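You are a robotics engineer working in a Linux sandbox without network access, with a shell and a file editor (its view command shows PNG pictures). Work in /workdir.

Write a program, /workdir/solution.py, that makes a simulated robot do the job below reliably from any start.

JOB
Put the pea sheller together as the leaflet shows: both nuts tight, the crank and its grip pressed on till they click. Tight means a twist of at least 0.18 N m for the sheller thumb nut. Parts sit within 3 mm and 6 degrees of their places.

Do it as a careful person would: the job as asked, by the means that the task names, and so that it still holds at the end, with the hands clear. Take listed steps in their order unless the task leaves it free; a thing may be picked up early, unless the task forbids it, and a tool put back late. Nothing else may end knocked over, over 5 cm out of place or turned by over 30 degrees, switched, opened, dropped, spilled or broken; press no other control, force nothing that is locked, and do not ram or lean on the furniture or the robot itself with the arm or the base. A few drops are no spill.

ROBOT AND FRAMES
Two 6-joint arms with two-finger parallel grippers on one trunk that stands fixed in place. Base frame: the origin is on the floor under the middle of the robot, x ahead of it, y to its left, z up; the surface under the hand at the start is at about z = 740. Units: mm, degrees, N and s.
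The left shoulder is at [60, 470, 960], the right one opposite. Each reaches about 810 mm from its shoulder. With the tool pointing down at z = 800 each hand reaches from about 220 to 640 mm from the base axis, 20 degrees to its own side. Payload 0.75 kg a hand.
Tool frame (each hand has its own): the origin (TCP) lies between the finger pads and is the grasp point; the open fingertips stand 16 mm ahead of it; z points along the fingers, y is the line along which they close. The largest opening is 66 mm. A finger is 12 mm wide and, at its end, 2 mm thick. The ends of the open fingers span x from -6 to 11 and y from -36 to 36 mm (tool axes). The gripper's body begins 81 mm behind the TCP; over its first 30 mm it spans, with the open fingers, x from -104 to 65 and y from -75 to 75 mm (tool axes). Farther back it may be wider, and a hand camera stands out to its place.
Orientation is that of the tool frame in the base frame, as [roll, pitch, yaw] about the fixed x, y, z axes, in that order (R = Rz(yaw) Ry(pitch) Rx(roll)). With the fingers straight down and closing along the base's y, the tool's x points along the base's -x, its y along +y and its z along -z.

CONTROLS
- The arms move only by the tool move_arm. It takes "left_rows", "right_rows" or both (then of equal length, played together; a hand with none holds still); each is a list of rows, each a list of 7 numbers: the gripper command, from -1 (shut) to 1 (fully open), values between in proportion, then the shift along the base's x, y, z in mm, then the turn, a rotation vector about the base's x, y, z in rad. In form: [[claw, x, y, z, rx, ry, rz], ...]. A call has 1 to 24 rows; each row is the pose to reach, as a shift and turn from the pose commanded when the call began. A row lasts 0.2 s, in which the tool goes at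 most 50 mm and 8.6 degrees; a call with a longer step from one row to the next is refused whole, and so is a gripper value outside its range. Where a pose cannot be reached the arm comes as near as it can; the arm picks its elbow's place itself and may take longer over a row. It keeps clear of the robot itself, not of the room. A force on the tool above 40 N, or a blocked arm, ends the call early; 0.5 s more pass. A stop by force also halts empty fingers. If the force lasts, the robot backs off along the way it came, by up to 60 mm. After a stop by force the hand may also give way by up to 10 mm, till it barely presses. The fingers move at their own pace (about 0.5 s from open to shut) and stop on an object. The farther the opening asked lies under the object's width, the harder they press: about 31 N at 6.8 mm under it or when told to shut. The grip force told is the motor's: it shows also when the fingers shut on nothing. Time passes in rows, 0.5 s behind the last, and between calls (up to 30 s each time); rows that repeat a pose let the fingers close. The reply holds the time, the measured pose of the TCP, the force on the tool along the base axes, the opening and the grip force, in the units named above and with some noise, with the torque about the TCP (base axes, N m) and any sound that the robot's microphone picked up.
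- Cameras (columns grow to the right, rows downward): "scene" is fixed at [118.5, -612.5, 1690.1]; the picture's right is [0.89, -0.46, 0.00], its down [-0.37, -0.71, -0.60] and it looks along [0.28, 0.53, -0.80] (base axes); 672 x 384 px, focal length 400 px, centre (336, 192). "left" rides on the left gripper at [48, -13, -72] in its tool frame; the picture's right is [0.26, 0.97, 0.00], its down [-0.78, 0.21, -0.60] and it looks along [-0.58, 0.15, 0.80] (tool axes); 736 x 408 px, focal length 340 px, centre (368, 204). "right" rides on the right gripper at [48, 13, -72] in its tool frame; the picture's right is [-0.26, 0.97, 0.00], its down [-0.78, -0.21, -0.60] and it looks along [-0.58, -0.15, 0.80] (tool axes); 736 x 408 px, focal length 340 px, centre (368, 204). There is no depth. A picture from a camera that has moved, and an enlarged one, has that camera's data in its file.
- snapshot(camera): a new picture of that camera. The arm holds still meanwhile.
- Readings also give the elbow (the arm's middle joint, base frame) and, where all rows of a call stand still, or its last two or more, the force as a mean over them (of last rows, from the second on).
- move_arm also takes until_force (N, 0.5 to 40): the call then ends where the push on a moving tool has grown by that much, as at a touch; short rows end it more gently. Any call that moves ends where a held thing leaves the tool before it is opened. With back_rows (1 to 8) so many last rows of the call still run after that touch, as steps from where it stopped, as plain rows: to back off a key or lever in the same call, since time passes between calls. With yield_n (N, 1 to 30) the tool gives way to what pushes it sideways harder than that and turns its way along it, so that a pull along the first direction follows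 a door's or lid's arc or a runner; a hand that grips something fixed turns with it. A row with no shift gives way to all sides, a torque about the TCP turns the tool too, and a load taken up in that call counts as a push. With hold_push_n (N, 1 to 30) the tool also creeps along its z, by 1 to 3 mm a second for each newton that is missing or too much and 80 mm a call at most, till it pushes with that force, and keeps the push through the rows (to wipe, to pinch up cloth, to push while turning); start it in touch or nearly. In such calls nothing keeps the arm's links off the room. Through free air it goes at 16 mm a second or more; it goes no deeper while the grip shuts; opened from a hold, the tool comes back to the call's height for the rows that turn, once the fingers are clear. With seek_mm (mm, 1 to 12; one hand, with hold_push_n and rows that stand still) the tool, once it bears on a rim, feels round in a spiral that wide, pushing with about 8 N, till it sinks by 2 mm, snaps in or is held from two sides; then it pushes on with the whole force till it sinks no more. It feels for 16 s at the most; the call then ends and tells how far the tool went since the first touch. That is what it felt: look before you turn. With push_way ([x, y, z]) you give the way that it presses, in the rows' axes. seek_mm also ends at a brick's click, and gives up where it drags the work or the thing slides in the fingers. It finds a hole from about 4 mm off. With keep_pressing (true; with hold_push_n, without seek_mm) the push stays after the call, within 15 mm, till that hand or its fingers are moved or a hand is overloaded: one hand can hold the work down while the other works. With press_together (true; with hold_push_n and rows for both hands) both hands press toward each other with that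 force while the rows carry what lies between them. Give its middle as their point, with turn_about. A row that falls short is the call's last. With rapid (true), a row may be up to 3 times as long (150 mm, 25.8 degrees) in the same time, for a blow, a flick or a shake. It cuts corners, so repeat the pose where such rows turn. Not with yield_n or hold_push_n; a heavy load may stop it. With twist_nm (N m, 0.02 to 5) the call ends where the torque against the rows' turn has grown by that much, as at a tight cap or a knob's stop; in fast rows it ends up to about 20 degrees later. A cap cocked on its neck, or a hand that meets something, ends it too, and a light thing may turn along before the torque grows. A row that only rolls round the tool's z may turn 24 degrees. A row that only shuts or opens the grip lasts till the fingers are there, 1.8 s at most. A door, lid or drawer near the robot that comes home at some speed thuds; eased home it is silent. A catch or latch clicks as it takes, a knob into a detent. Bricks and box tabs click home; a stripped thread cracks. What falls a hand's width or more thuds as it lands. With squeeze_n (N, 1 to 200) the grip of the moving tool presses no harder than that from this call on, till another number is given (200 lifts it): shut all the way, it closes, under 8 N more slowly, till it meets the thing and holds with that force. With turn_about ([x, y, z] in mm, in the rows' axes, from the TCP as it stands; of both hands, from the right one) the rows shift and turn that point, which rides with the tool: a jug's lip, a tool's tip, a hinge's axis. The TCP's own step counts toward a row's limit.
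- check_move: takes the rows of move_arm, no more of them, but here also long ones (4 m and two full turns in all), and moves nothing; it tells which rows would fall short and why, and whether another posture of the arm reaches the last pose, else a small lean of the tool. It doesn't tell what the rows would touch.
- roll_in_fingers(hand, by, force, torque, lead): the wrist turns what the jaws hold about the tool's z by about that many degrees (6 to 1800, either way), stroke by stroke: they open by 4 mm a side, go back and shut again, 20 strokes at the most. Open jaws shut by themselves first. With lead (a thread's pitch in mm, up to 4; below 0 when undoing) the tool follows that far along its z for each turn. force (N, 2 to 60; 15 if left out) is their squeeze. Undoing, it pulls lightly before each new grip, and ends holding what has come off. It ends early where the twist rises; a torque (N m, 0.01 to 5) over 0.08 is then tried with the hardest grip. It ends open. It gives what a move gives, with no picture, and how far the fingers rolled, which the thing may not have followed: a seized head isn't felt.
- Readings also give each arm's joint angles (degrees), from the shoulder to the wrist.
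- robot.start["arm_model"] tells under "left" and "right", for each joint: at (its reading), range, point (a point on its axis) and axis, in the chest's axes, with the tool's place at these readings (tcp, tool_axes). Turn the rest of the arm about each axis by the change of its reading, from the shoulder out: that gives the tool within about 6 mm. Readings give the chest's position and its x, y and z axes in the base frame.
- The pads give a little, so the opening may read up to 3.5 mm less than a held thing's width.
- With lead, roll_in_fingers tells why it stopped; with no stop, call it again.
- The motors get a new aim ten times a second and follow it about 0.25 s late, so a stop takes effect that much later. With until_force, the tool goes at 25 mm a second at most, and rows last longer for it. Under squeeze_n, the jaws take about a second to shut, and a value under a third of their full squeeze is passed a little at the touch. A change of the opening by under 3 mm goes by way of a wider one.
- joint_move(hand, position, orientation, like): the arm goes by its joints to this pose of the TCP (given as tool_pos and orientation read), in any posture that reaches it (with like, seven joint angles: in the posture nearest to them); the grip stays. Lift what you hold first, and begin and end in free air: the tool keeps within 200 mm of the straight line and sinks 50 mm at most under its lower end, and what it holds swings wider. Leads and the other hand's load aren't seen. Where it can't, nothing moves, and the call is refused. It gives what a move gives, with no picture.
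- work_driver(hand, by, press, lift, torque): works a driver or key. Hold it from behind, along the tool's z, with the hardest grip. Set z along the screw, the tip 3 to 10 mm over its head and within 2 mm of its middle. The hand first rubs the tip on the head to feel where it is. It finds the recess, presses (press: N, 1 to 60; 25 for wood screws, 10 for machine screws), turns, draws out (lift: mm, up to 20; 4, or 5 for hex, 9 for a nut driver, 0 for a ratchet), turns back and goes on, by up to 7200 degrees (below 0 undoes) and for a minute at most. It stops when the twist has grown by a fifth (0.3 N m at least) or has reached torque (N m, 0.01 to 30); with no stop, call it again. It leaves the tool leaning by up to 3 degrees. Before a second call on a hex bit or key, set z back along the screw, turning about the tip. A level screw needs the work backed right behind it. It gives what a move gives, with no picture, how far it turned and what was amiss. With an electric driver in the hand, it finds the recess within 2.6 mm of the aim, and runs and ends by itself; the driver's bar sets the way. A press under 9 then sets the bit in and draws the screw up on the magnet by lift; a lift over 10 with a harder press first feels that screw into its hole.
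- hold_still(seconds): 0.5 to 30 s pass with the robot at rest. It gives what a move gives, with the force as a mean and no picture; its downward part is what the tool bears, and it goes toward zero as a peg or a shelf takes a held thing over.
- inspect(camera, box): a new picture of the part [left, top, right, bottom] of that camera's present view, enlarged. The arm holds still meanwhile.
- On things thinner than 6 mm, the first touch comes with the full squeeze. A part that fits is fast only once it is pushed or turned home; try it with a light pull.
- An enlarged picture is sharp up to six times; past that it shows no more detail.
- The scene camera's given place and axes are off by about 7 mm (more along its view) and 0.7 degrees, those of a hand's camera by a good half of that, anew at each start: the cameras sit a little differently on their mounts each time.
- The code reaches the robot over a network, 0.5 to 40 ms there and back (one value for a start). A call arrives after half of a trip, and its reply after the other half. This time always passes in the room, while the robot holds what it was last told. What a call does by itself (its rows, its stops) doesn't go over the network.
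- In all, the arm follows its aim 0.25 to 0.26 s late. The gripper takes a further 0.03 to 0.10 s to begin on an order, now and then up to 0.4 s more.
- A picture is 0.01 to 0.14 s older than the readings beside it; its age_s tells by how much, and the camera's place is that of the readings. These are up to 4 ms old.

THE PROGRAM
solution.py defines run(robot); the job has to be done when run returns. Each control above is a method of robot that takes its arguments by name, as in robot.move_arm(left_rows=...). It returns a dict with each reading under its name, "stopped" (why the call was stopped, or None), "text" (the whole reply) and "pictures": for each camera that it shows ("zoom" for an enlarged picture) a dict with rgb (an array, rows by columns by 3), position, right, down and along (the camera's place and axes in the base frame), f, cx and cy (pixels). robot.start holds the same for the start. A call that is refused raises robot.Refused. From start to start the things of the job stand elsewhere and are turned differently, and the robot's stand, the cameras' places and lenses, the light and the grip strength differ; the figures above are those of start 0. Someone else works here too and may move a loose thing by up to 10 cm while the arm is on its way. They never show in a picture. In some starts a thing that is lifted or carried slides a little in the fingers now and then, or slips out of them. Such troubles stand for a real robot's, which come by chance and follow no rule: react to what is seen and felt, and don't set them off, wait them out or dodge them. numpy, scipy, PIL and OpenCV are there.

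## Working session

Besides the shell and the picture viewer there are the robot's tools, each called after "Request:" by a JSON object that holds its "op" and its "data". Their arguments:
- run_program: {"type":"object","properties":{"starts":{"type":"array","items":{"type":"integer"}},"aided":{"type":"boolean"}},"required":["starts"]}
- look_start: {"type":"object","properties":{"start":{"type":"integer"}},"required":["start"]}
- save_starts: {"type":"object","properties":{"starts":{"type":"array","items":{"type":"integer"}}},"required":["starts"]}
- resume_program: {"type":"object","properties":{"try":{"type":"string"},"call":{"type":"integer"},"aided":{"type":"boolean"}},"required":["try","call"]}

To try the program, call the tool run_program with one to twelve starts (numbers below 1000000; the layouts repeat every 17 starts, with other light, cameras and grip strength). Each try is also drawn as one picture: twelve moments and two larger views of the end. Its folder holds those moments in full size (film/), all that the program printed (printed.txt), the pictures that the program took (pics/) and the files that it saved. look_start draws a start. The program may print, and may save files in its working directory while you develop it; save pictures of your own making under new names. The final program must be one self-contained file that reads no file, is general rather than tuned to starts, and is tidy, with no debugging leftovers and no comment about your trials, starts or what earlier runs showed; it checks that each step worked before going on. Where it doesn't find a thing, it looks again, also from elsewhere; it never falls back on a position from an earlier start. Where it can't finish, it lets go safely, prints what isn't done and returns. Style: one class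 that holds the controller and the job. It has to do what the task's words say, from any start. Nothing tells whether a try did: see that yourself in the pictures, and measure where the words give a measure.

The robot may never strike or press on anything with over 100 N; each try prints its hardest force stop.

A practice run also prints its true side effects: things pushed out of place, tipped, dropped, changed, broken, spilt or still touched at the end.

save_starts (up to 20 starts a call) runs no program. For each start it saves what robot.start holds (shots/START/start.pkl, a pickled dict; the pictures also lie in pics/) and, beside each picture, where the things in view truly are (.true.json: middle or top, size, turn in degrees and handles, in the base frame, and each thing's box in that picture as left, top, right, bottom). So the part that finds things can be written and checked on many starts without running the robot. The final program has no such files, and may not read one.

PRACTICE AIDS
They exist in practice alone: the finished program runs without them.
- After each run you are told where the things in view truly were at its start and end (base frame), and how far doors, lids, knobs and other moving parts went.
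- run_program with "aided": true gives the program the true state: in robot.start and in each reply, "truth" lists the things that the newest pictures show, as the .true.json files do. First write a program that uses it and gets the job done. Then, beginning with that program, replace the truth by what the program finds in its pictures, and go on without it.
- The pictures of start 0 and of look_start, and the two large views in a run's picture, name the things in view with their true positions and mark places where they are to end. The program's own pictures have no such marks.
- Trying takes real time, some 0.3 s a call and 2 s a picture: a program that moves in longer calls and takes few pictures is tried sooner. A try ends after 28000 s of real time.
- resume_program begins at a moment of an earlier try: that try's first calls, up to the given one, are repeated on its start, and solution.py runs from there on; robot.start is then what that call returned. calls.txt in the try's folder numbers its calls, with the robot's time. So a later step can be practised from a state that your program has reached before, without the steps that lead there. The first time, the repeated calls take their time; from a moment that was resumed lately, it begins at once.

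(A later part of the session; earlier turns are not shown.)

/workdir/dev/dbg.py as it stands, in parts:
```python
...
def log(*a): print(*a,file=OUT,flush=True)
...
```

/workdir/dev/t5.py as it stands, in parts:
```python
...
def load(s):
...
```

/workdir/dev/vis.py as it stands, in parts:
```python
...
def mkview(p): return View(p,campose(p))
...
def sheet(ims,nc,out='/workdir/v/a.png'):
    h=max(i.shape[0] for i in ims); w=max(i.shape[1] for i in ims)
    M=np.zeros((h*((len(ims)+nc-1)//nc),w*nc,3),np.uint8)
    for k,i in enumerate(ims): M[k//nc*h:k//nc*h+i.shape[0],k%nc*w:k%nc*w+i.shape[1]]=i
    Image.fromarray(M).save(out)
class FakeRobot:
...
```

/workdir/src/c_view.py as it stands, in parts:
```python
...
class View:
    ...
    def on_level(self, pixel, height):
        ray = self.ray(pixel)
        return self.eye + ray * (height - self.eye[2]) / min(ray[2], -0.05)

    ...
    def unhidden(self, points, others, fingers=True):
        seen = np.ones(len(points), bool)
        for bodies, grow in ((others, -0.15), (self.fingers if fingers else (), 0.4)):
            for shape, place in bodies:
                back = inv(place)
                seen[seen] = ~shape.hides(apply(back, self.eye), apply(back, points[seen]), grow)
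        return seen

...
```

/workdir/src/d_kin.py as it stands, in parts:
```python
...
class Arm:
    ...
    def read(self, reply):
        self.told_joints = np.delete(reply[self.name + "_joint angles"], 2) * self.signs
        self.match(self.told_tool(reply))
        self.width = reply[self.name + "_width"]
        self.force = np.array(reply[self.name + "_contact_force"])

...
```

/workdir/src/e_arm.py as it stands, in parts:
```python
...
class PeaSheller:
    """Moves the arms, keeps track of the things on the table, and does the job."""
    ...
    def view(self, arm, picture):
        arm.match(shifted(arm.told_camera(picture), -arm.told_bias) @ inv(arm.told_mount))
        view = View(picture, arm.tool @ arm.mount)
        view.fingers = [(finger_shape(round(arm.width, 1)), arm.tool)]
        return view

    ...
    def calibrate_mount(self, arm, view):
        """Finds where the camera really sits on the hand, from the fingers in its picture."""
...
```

View /workdir/v/a.png

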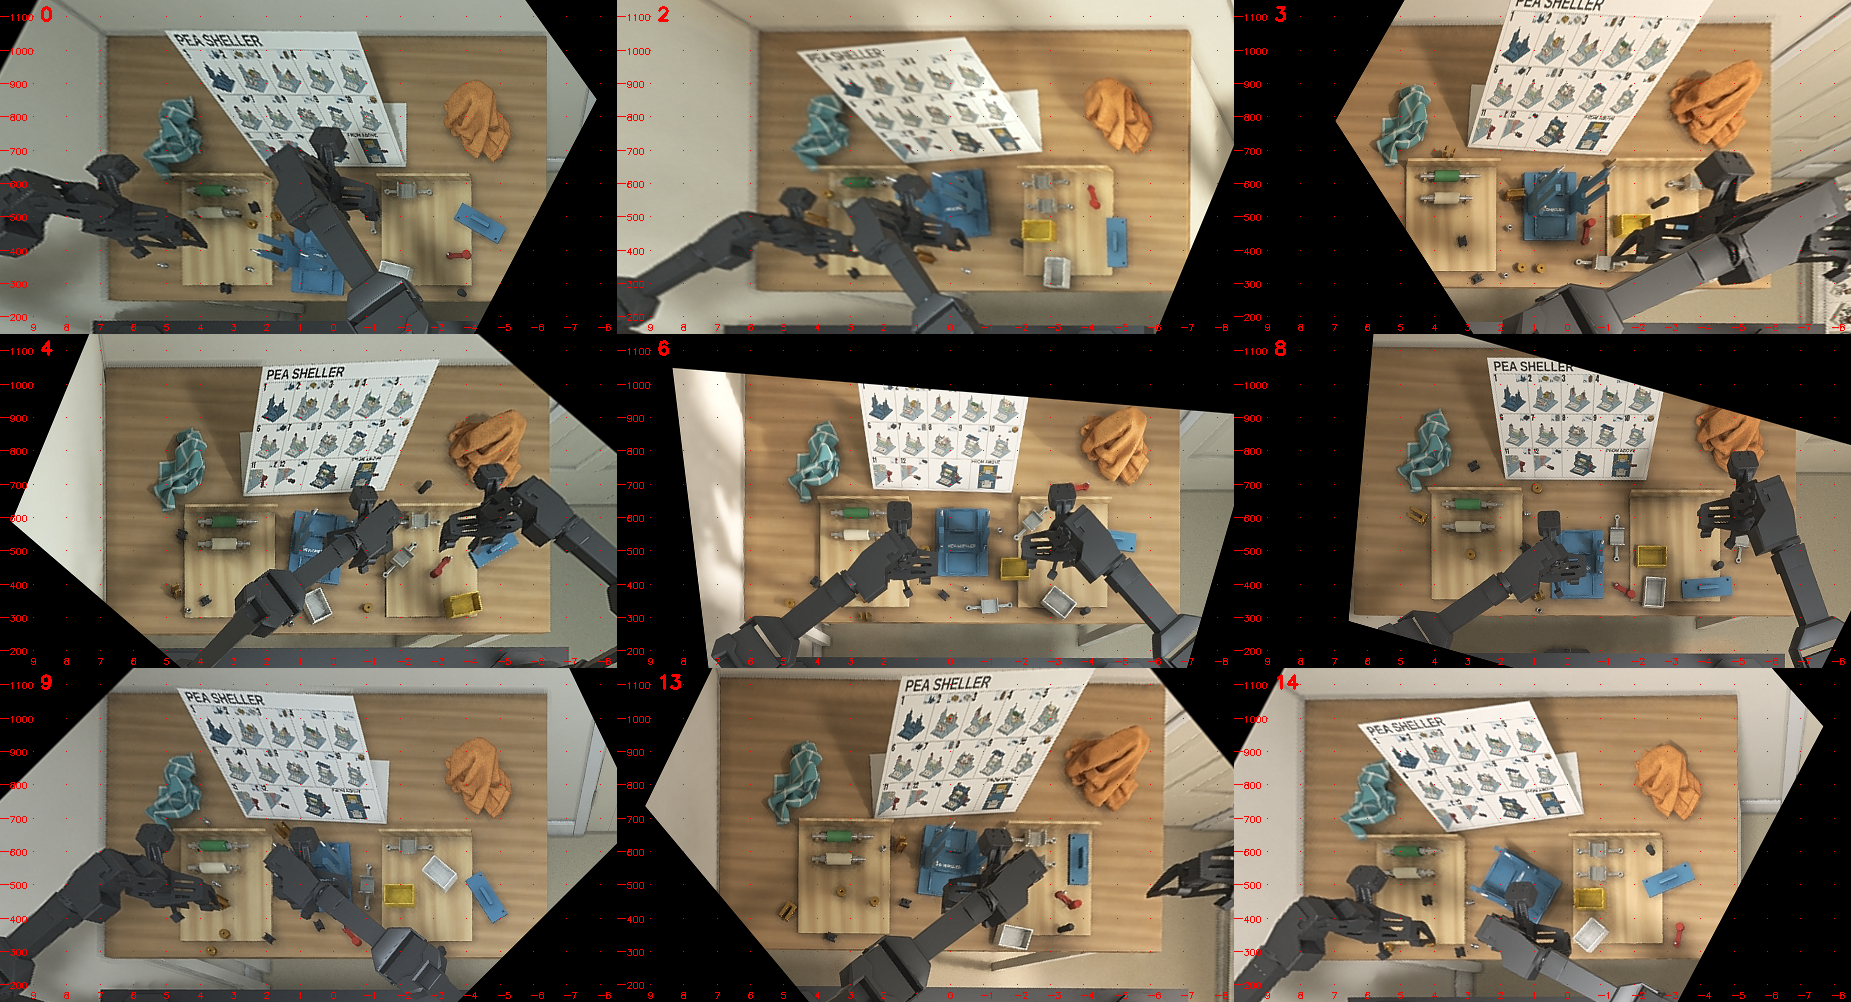

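```bash
cd /workdir && cat > /tmp/a.py <<'E'
exec(open('/workdir/dev/vis.py').read())
S=pickle.load(open('runs/013_start10/shots.pkl','rb'))
sheet([cv2.resize(s['pic']['rgb'][::-1,::-1],None,fx=.66,fy=.66,interpolation=cv2.INTER_AREA) for s in S if s['kind']=='survey'],3)
sheet([cv2.resize(s['pic']['rgb'][::-1,164:572][:,::-1],None,fx=.5,fy=.5,interpolation=cv2.INTER_AREA) for s in S if s['kind']=='zoom'],8,'v/b.png')
print([s['pic']['rgb'].shape for s in S if s['kind']=='zoom'][:5])
E
python3 /tmp/a.py
```

```text
[(408, 736, 3), (408, 736, 3), (408, 736, 3), (408, 736, 3), (408, 736, 3)]
```

View /workdir/v/a.png

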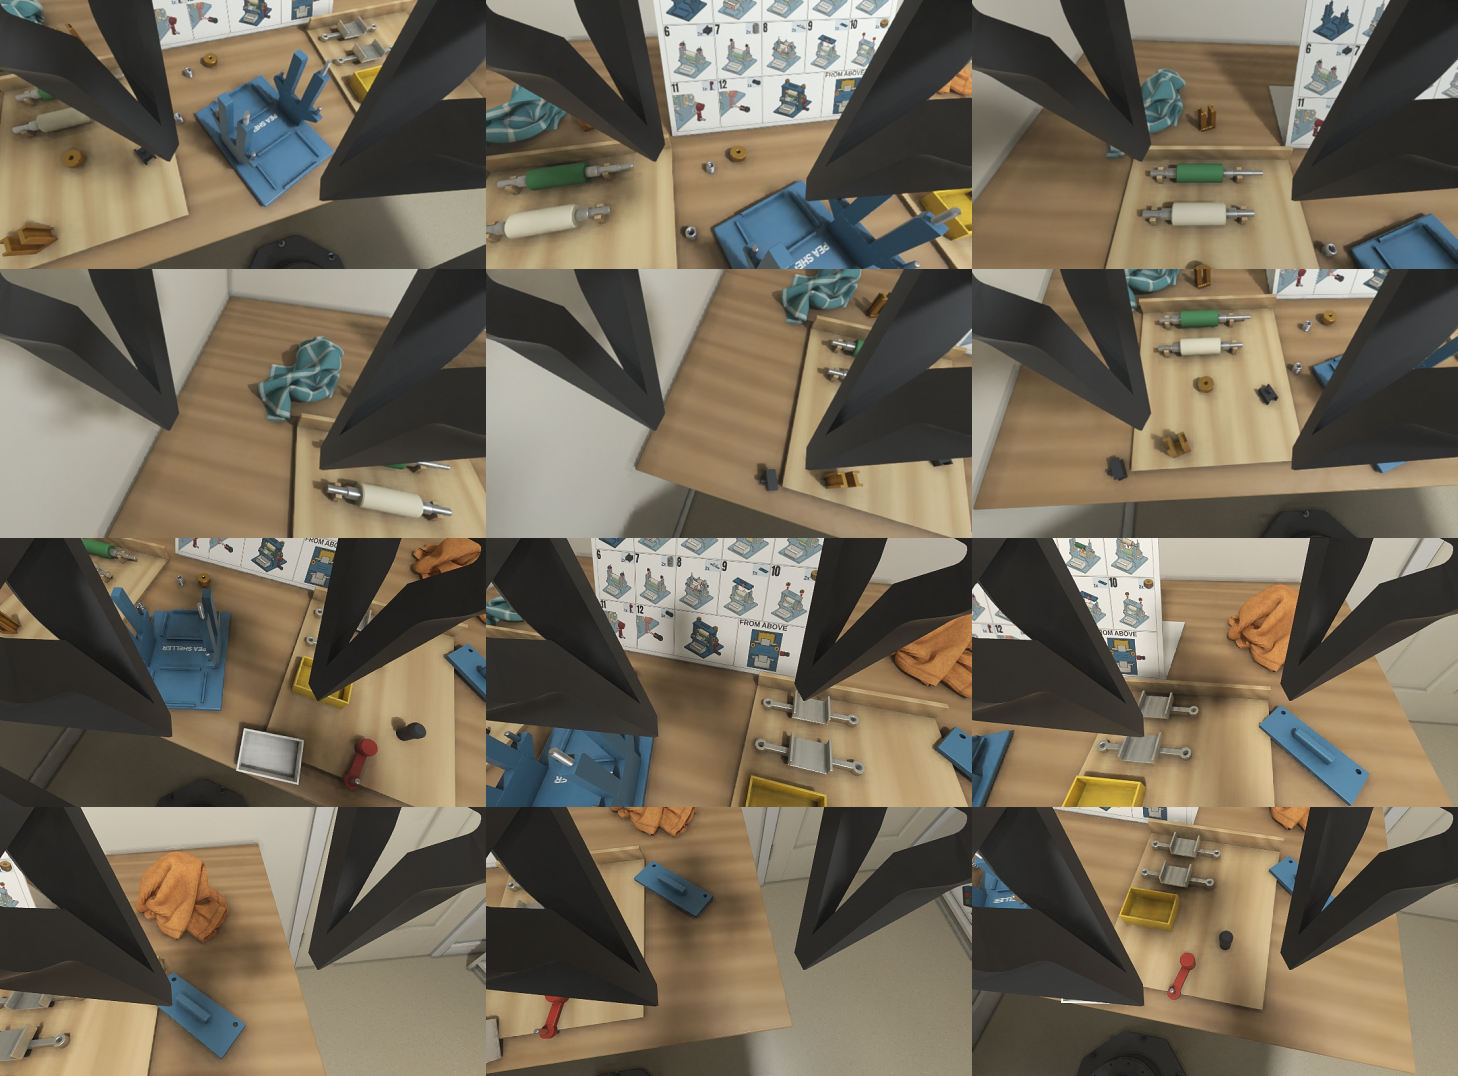

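View /workdir/v/b.png

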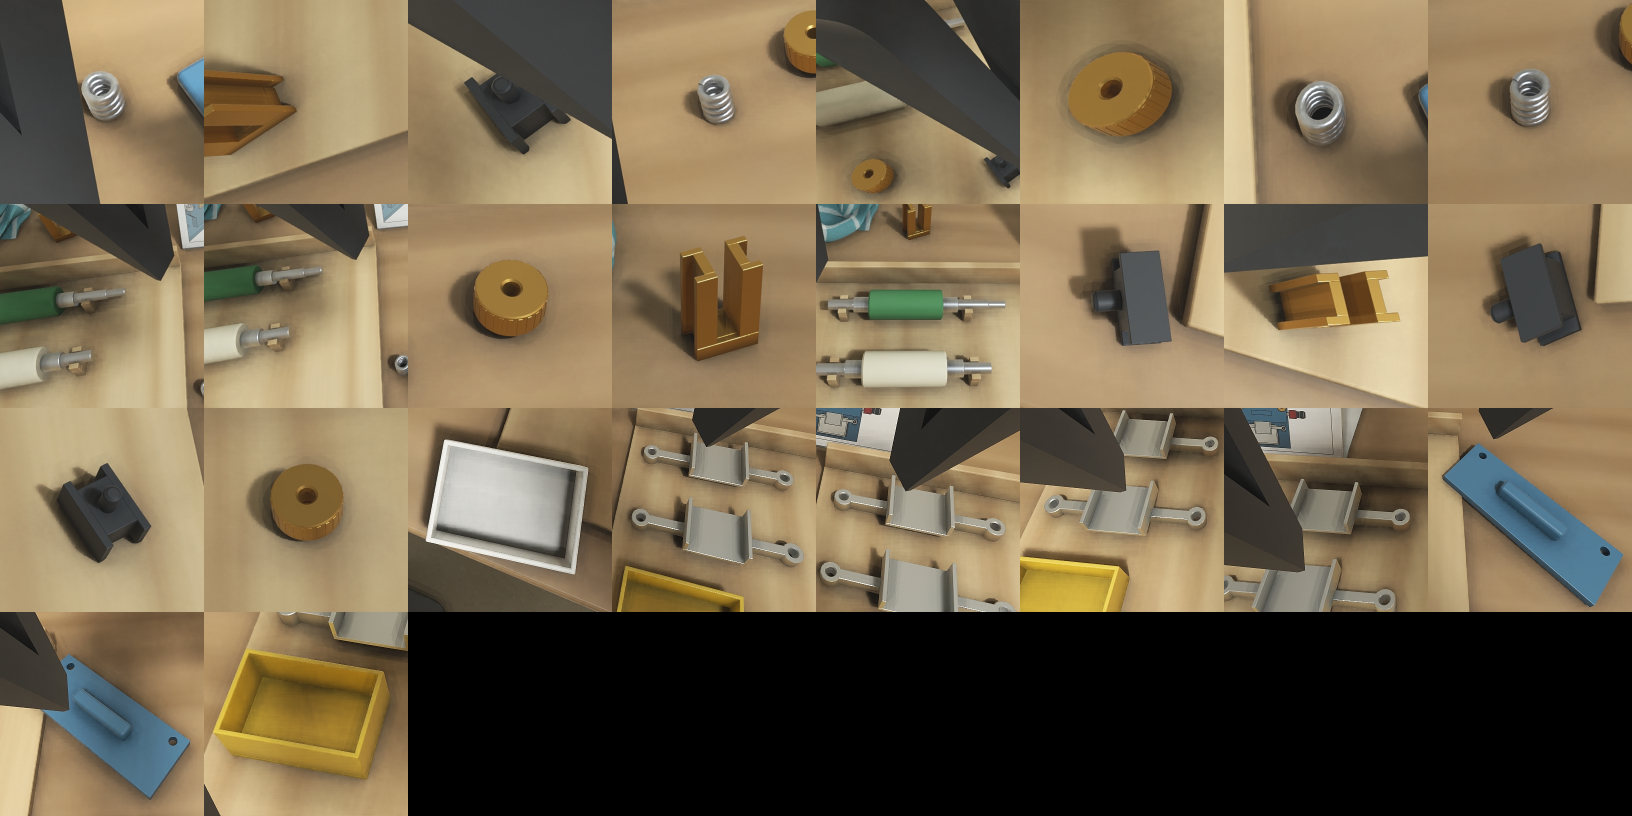

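```bash
cd /workdir && cat > dev/truth.py <<'E'
import json,glob
def truth(n):
    out={}
    for f in glob.glob(f'/workdir/shots/{n%17}/pics/*.true.json'):
        for t in json.load(open(f))['things']: out[(t['name'],*t['centre'])]=t
    return list(out.values())
if __name__=='__main__':
    for n in range(17): print(n,len(truth(n)),[t['name'] for t in truth(n) if 'crank' in t['name']])
E
python3 dev/truth.py; cat > /tmp/a.py <<'E'
exec(open('/workdir/dev/vis.py').read())
ims=[]
for n,h in ((0,'left'),(1,'left'),(2,'left'),(3,'left'),(5,'left'),(6,'left'),(7,'left'),(13,'left'),(15,'left')):
    v=mkview(FakeRobot(n).start['pictures'][h]); t=v.tone
    u,w=t[...,1]/1.5,t[...,2]/1.5
    m=(u>.08)&(w>.1)&(t[...,0]>4.2); u0,w0,l0=np.median(u[m]),np.median(w[m]),np.median(t[...,0][m]); print(n,u0,w0,l0)
    c=np.dstack([128+(u-u0)*400,128+(t[...,0]-l0)*0,128-(w-w0)*300])
    ims+= [cv2.resize(x,None,fx=.62,fy=.62,interpolation=cv2.INTER_AREA) for x in (v.rgb,np.clip(c,0,255).astype(np.uint8))]
sheet(ims,4)
E
python3 /tmp/a.py
```

```text
0 16 []
1 16 []
2 16 ['sheller crank']
3 16 []
4 16 ['sheller crank']
5 16 []
6 16 []
7 16 []
8 16 []
9 16 []
10 16 []
11 16 []
12 16 ['sheller crank', 'black crank grip']
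13 16 []
14 16 []
15 16 []
16 16 []
0 0.13485737 0.27863932 4.799674
1 0.18203956 0.2912225 4.984268
2 0.1708507 0.31710526 5.0855503
3 0.1670974 0.32553855 4.866487
5 0.12667546 0.29870498 4.9642787
6 0.19718185 0.30795765 4.816058
7 0.13957408 0.27580073 4.950816
13 0.18647599 0.33648205 4.99115
15 0.19048779 0.29729852 5.0479937
```

View /workdir/v/a.png

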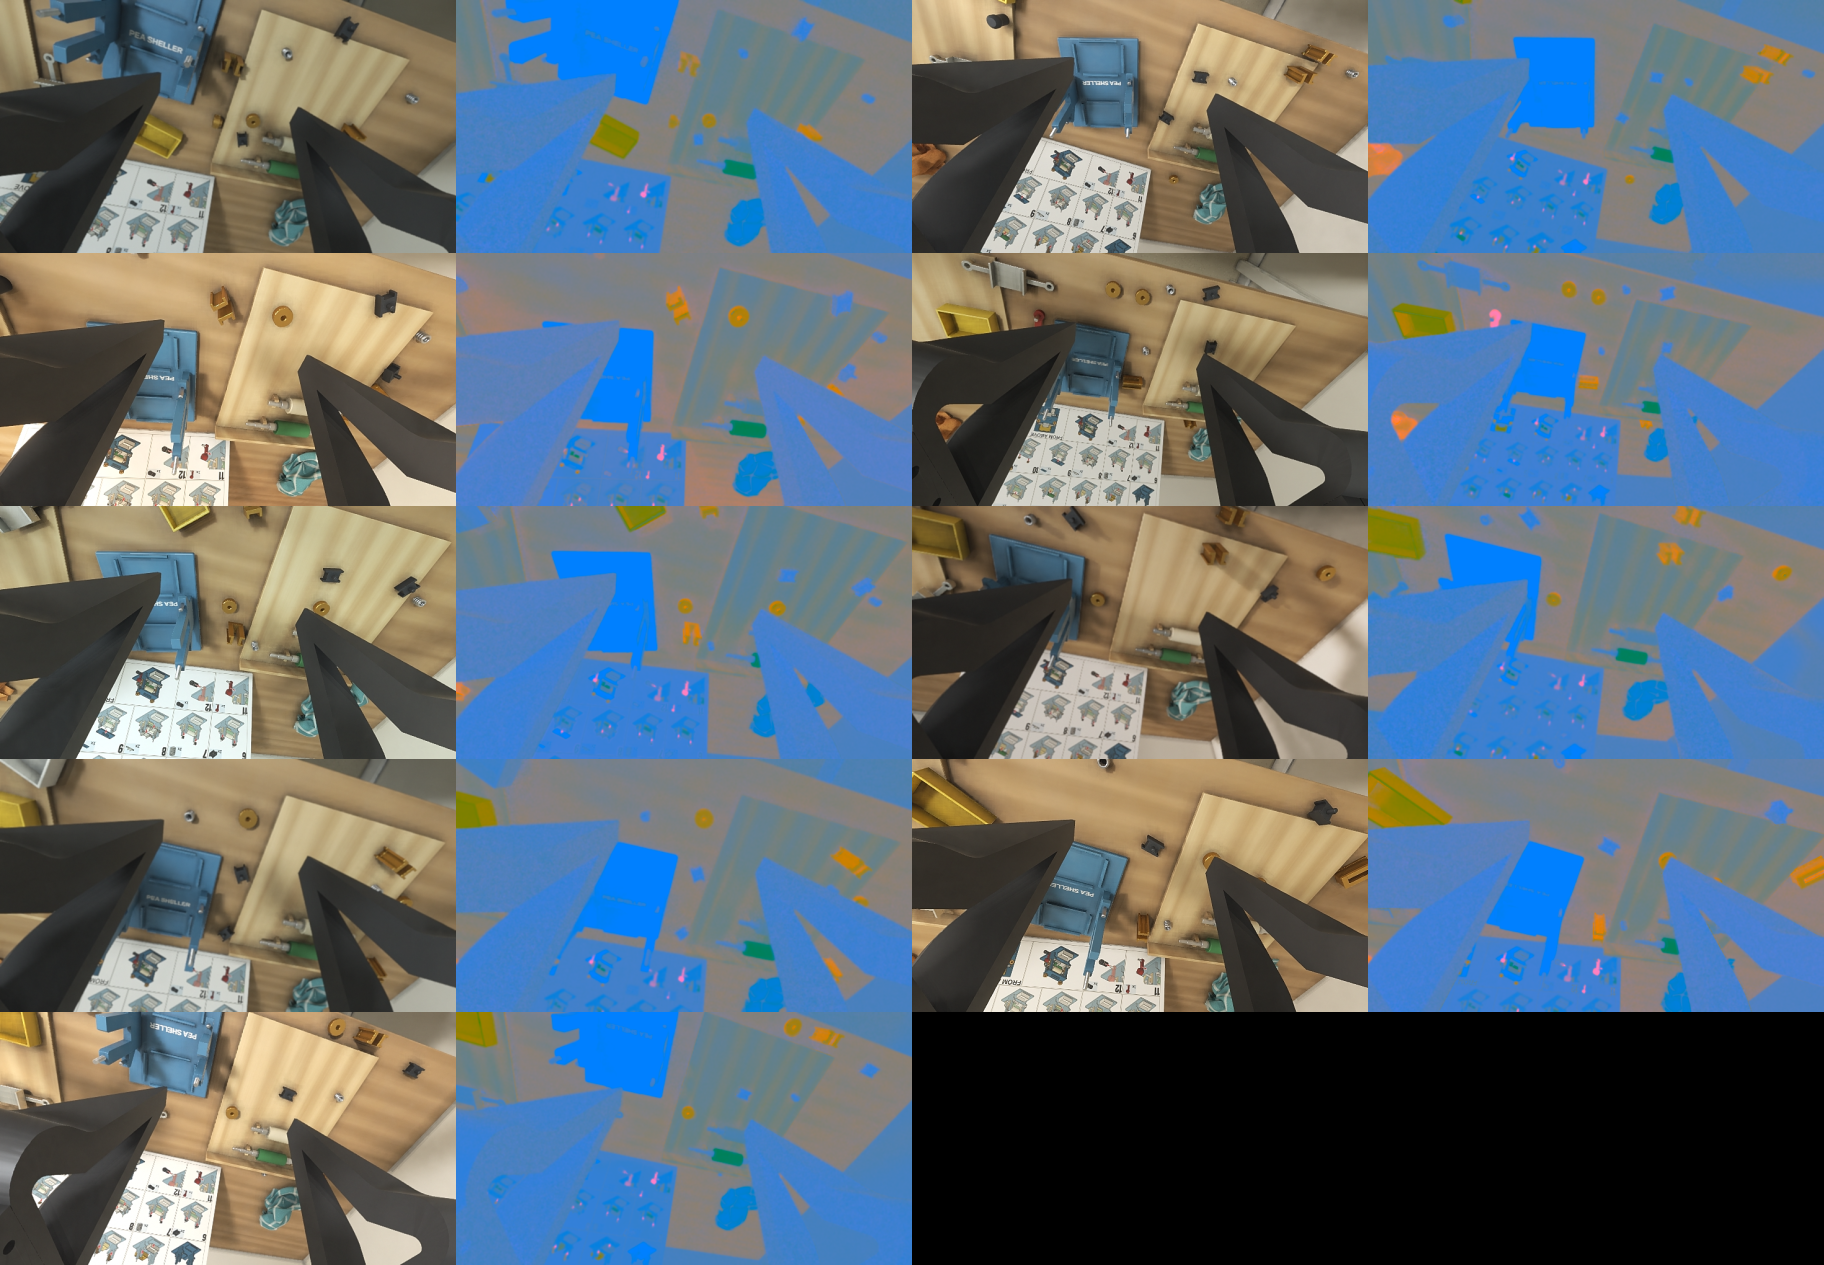

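```bash
cd /workdir && cat > /tmp/a.py <<'E'
exec(open('/workdir/dev/vis.py').read())
import collections
D=collections.defaultdict(list); W=[]
for n in range(17):
  for h in ('left','right'):
    fr=FakeRobot(n); j=PeaSheller(fr); a=j.arms[h=='right']; v=j.view(a,fr.start['pictures'][h]); j.calibrate_mount(a,v); v=j.view(a,fr.start['pictures'][h])
    r,g,b=np.log(cv2.GaussianBlur(v.rgb.astype(np.float32),(0,0),.7)+5).transpose(2,0,1); u,w,l=r-g,g-b,(r+g+b)/3
    m=(u>.06)&(w>.15)&(l>4.0); u0,w0,l0=np.median(u[m]),np.median(w[m]),np.median(l[m]); W.append((u0,w0,l0,*np.percentile(u[m]-u0,[5,95]),*np.percentile(w[m]-w0,[5,95])))
    for t in json.load(open(f'shots/{n}/pics/000_{h}.true.json'))['things']:
        if 'box' not in t: continue
        x0,y0,x1,y1=t['box']; c=v.on_level(((x0+x1)/2,(y0+y1)/2),760)
        pts=np.array([v.on_level((x,y),760) for x in (x0,x1) for y in (y0,y1)]+[c])
        if not v.unhidden(pts,()).all() or min(x0,y0)<2 or x1>733 or y1>405: continue
        s=np.s_[y0:y1+1,x0:x1+1]; du,dw,dl=u[s]-u0,w[s]-w0,l[s]-l0; k=np.hypot(du,dw)>.17
        if k.sum()>10: D[t['name']].append((np.median(du[k]),np.median(dw[k]),np.median(dl[k]),k.mean()))
W=np.array(W); print(W.min(0),W.mean(0),W.max(0))
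for k,x in D.items(): x=np.array(x); print(k,len(x),np.median(x,0),x.min(0),x.max(0))
E
python3 /tmp/a.py
```

```text
[ 0.1   0.22  4.62 -0.11  0.03 -0.19  0.04] [ 0.17  0.31  4.9  -0.07  0.1  -0.1   0.19] [ 0.25  0.36  5.12 -0.04  0.23 -0.05  0.47]
black pressure block 28 [-0.17 -0.28 -0.8   0.45] [-0.2  -0.31 -1.    0.34] [-0.11 -0.23 -0.55  0.61]
roller spring 28 [-0.14 -0.25 -0.05  0.59] [-0.16 -0.27 -0.18  0.31] [-0.11 -0.2   0.11  0.71]
bronze bearing fork 22 [ 0.18  0.36 -0.56  0.56] [ 0.08  0.26 -0.81  0.35] [ 0.24  0.44 -0.38  0.77]
sheller thumb nut 25 [ 0.09  0.38 -0.32  0.7 ] [ 0.06  0.33 -0.57  0.6 ] [ 0.13  0.43 -0.16  0.75]
tin pod guide 24 [-0.15 -0.21  0.11  0.31] [-0.19 -0.27 -0.16  0.23] [-0.1  -0.16  0.25  0.7 ]
sheller frame 4 [-0.41 -0.42 -0.25  0.8 ] [-0.54 -0.49 -0.45  0.74] [-0.37 -0.41 -0.22  0.86]
blue bridge plate 4 [-0.56 -0.49 -0.13  0.67] [-0.58 -0.49 -0.48  0.53] [-0.48 -0.46 -0.1   0.87]
yellow hull catcher 9 [ 0.03  0.64 -0.33  0.7 ] [-0.    0.56 -0.53  0.59] [ 0.05  0.7  -0.15  0.78]
sheller crank 3 [ 0.63 -0.14 -0.36  0.4 ] [ 0.58 -0.15 -0.48  0.33] [ 0.67  0.01 -0.36  0.45]
white pea catcher 3 [-0.16 -0.26  0.27  0.56] [-0.16 -0.27  0.2   0.54] [-0.14 -0.25  0.28  0.57]
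```

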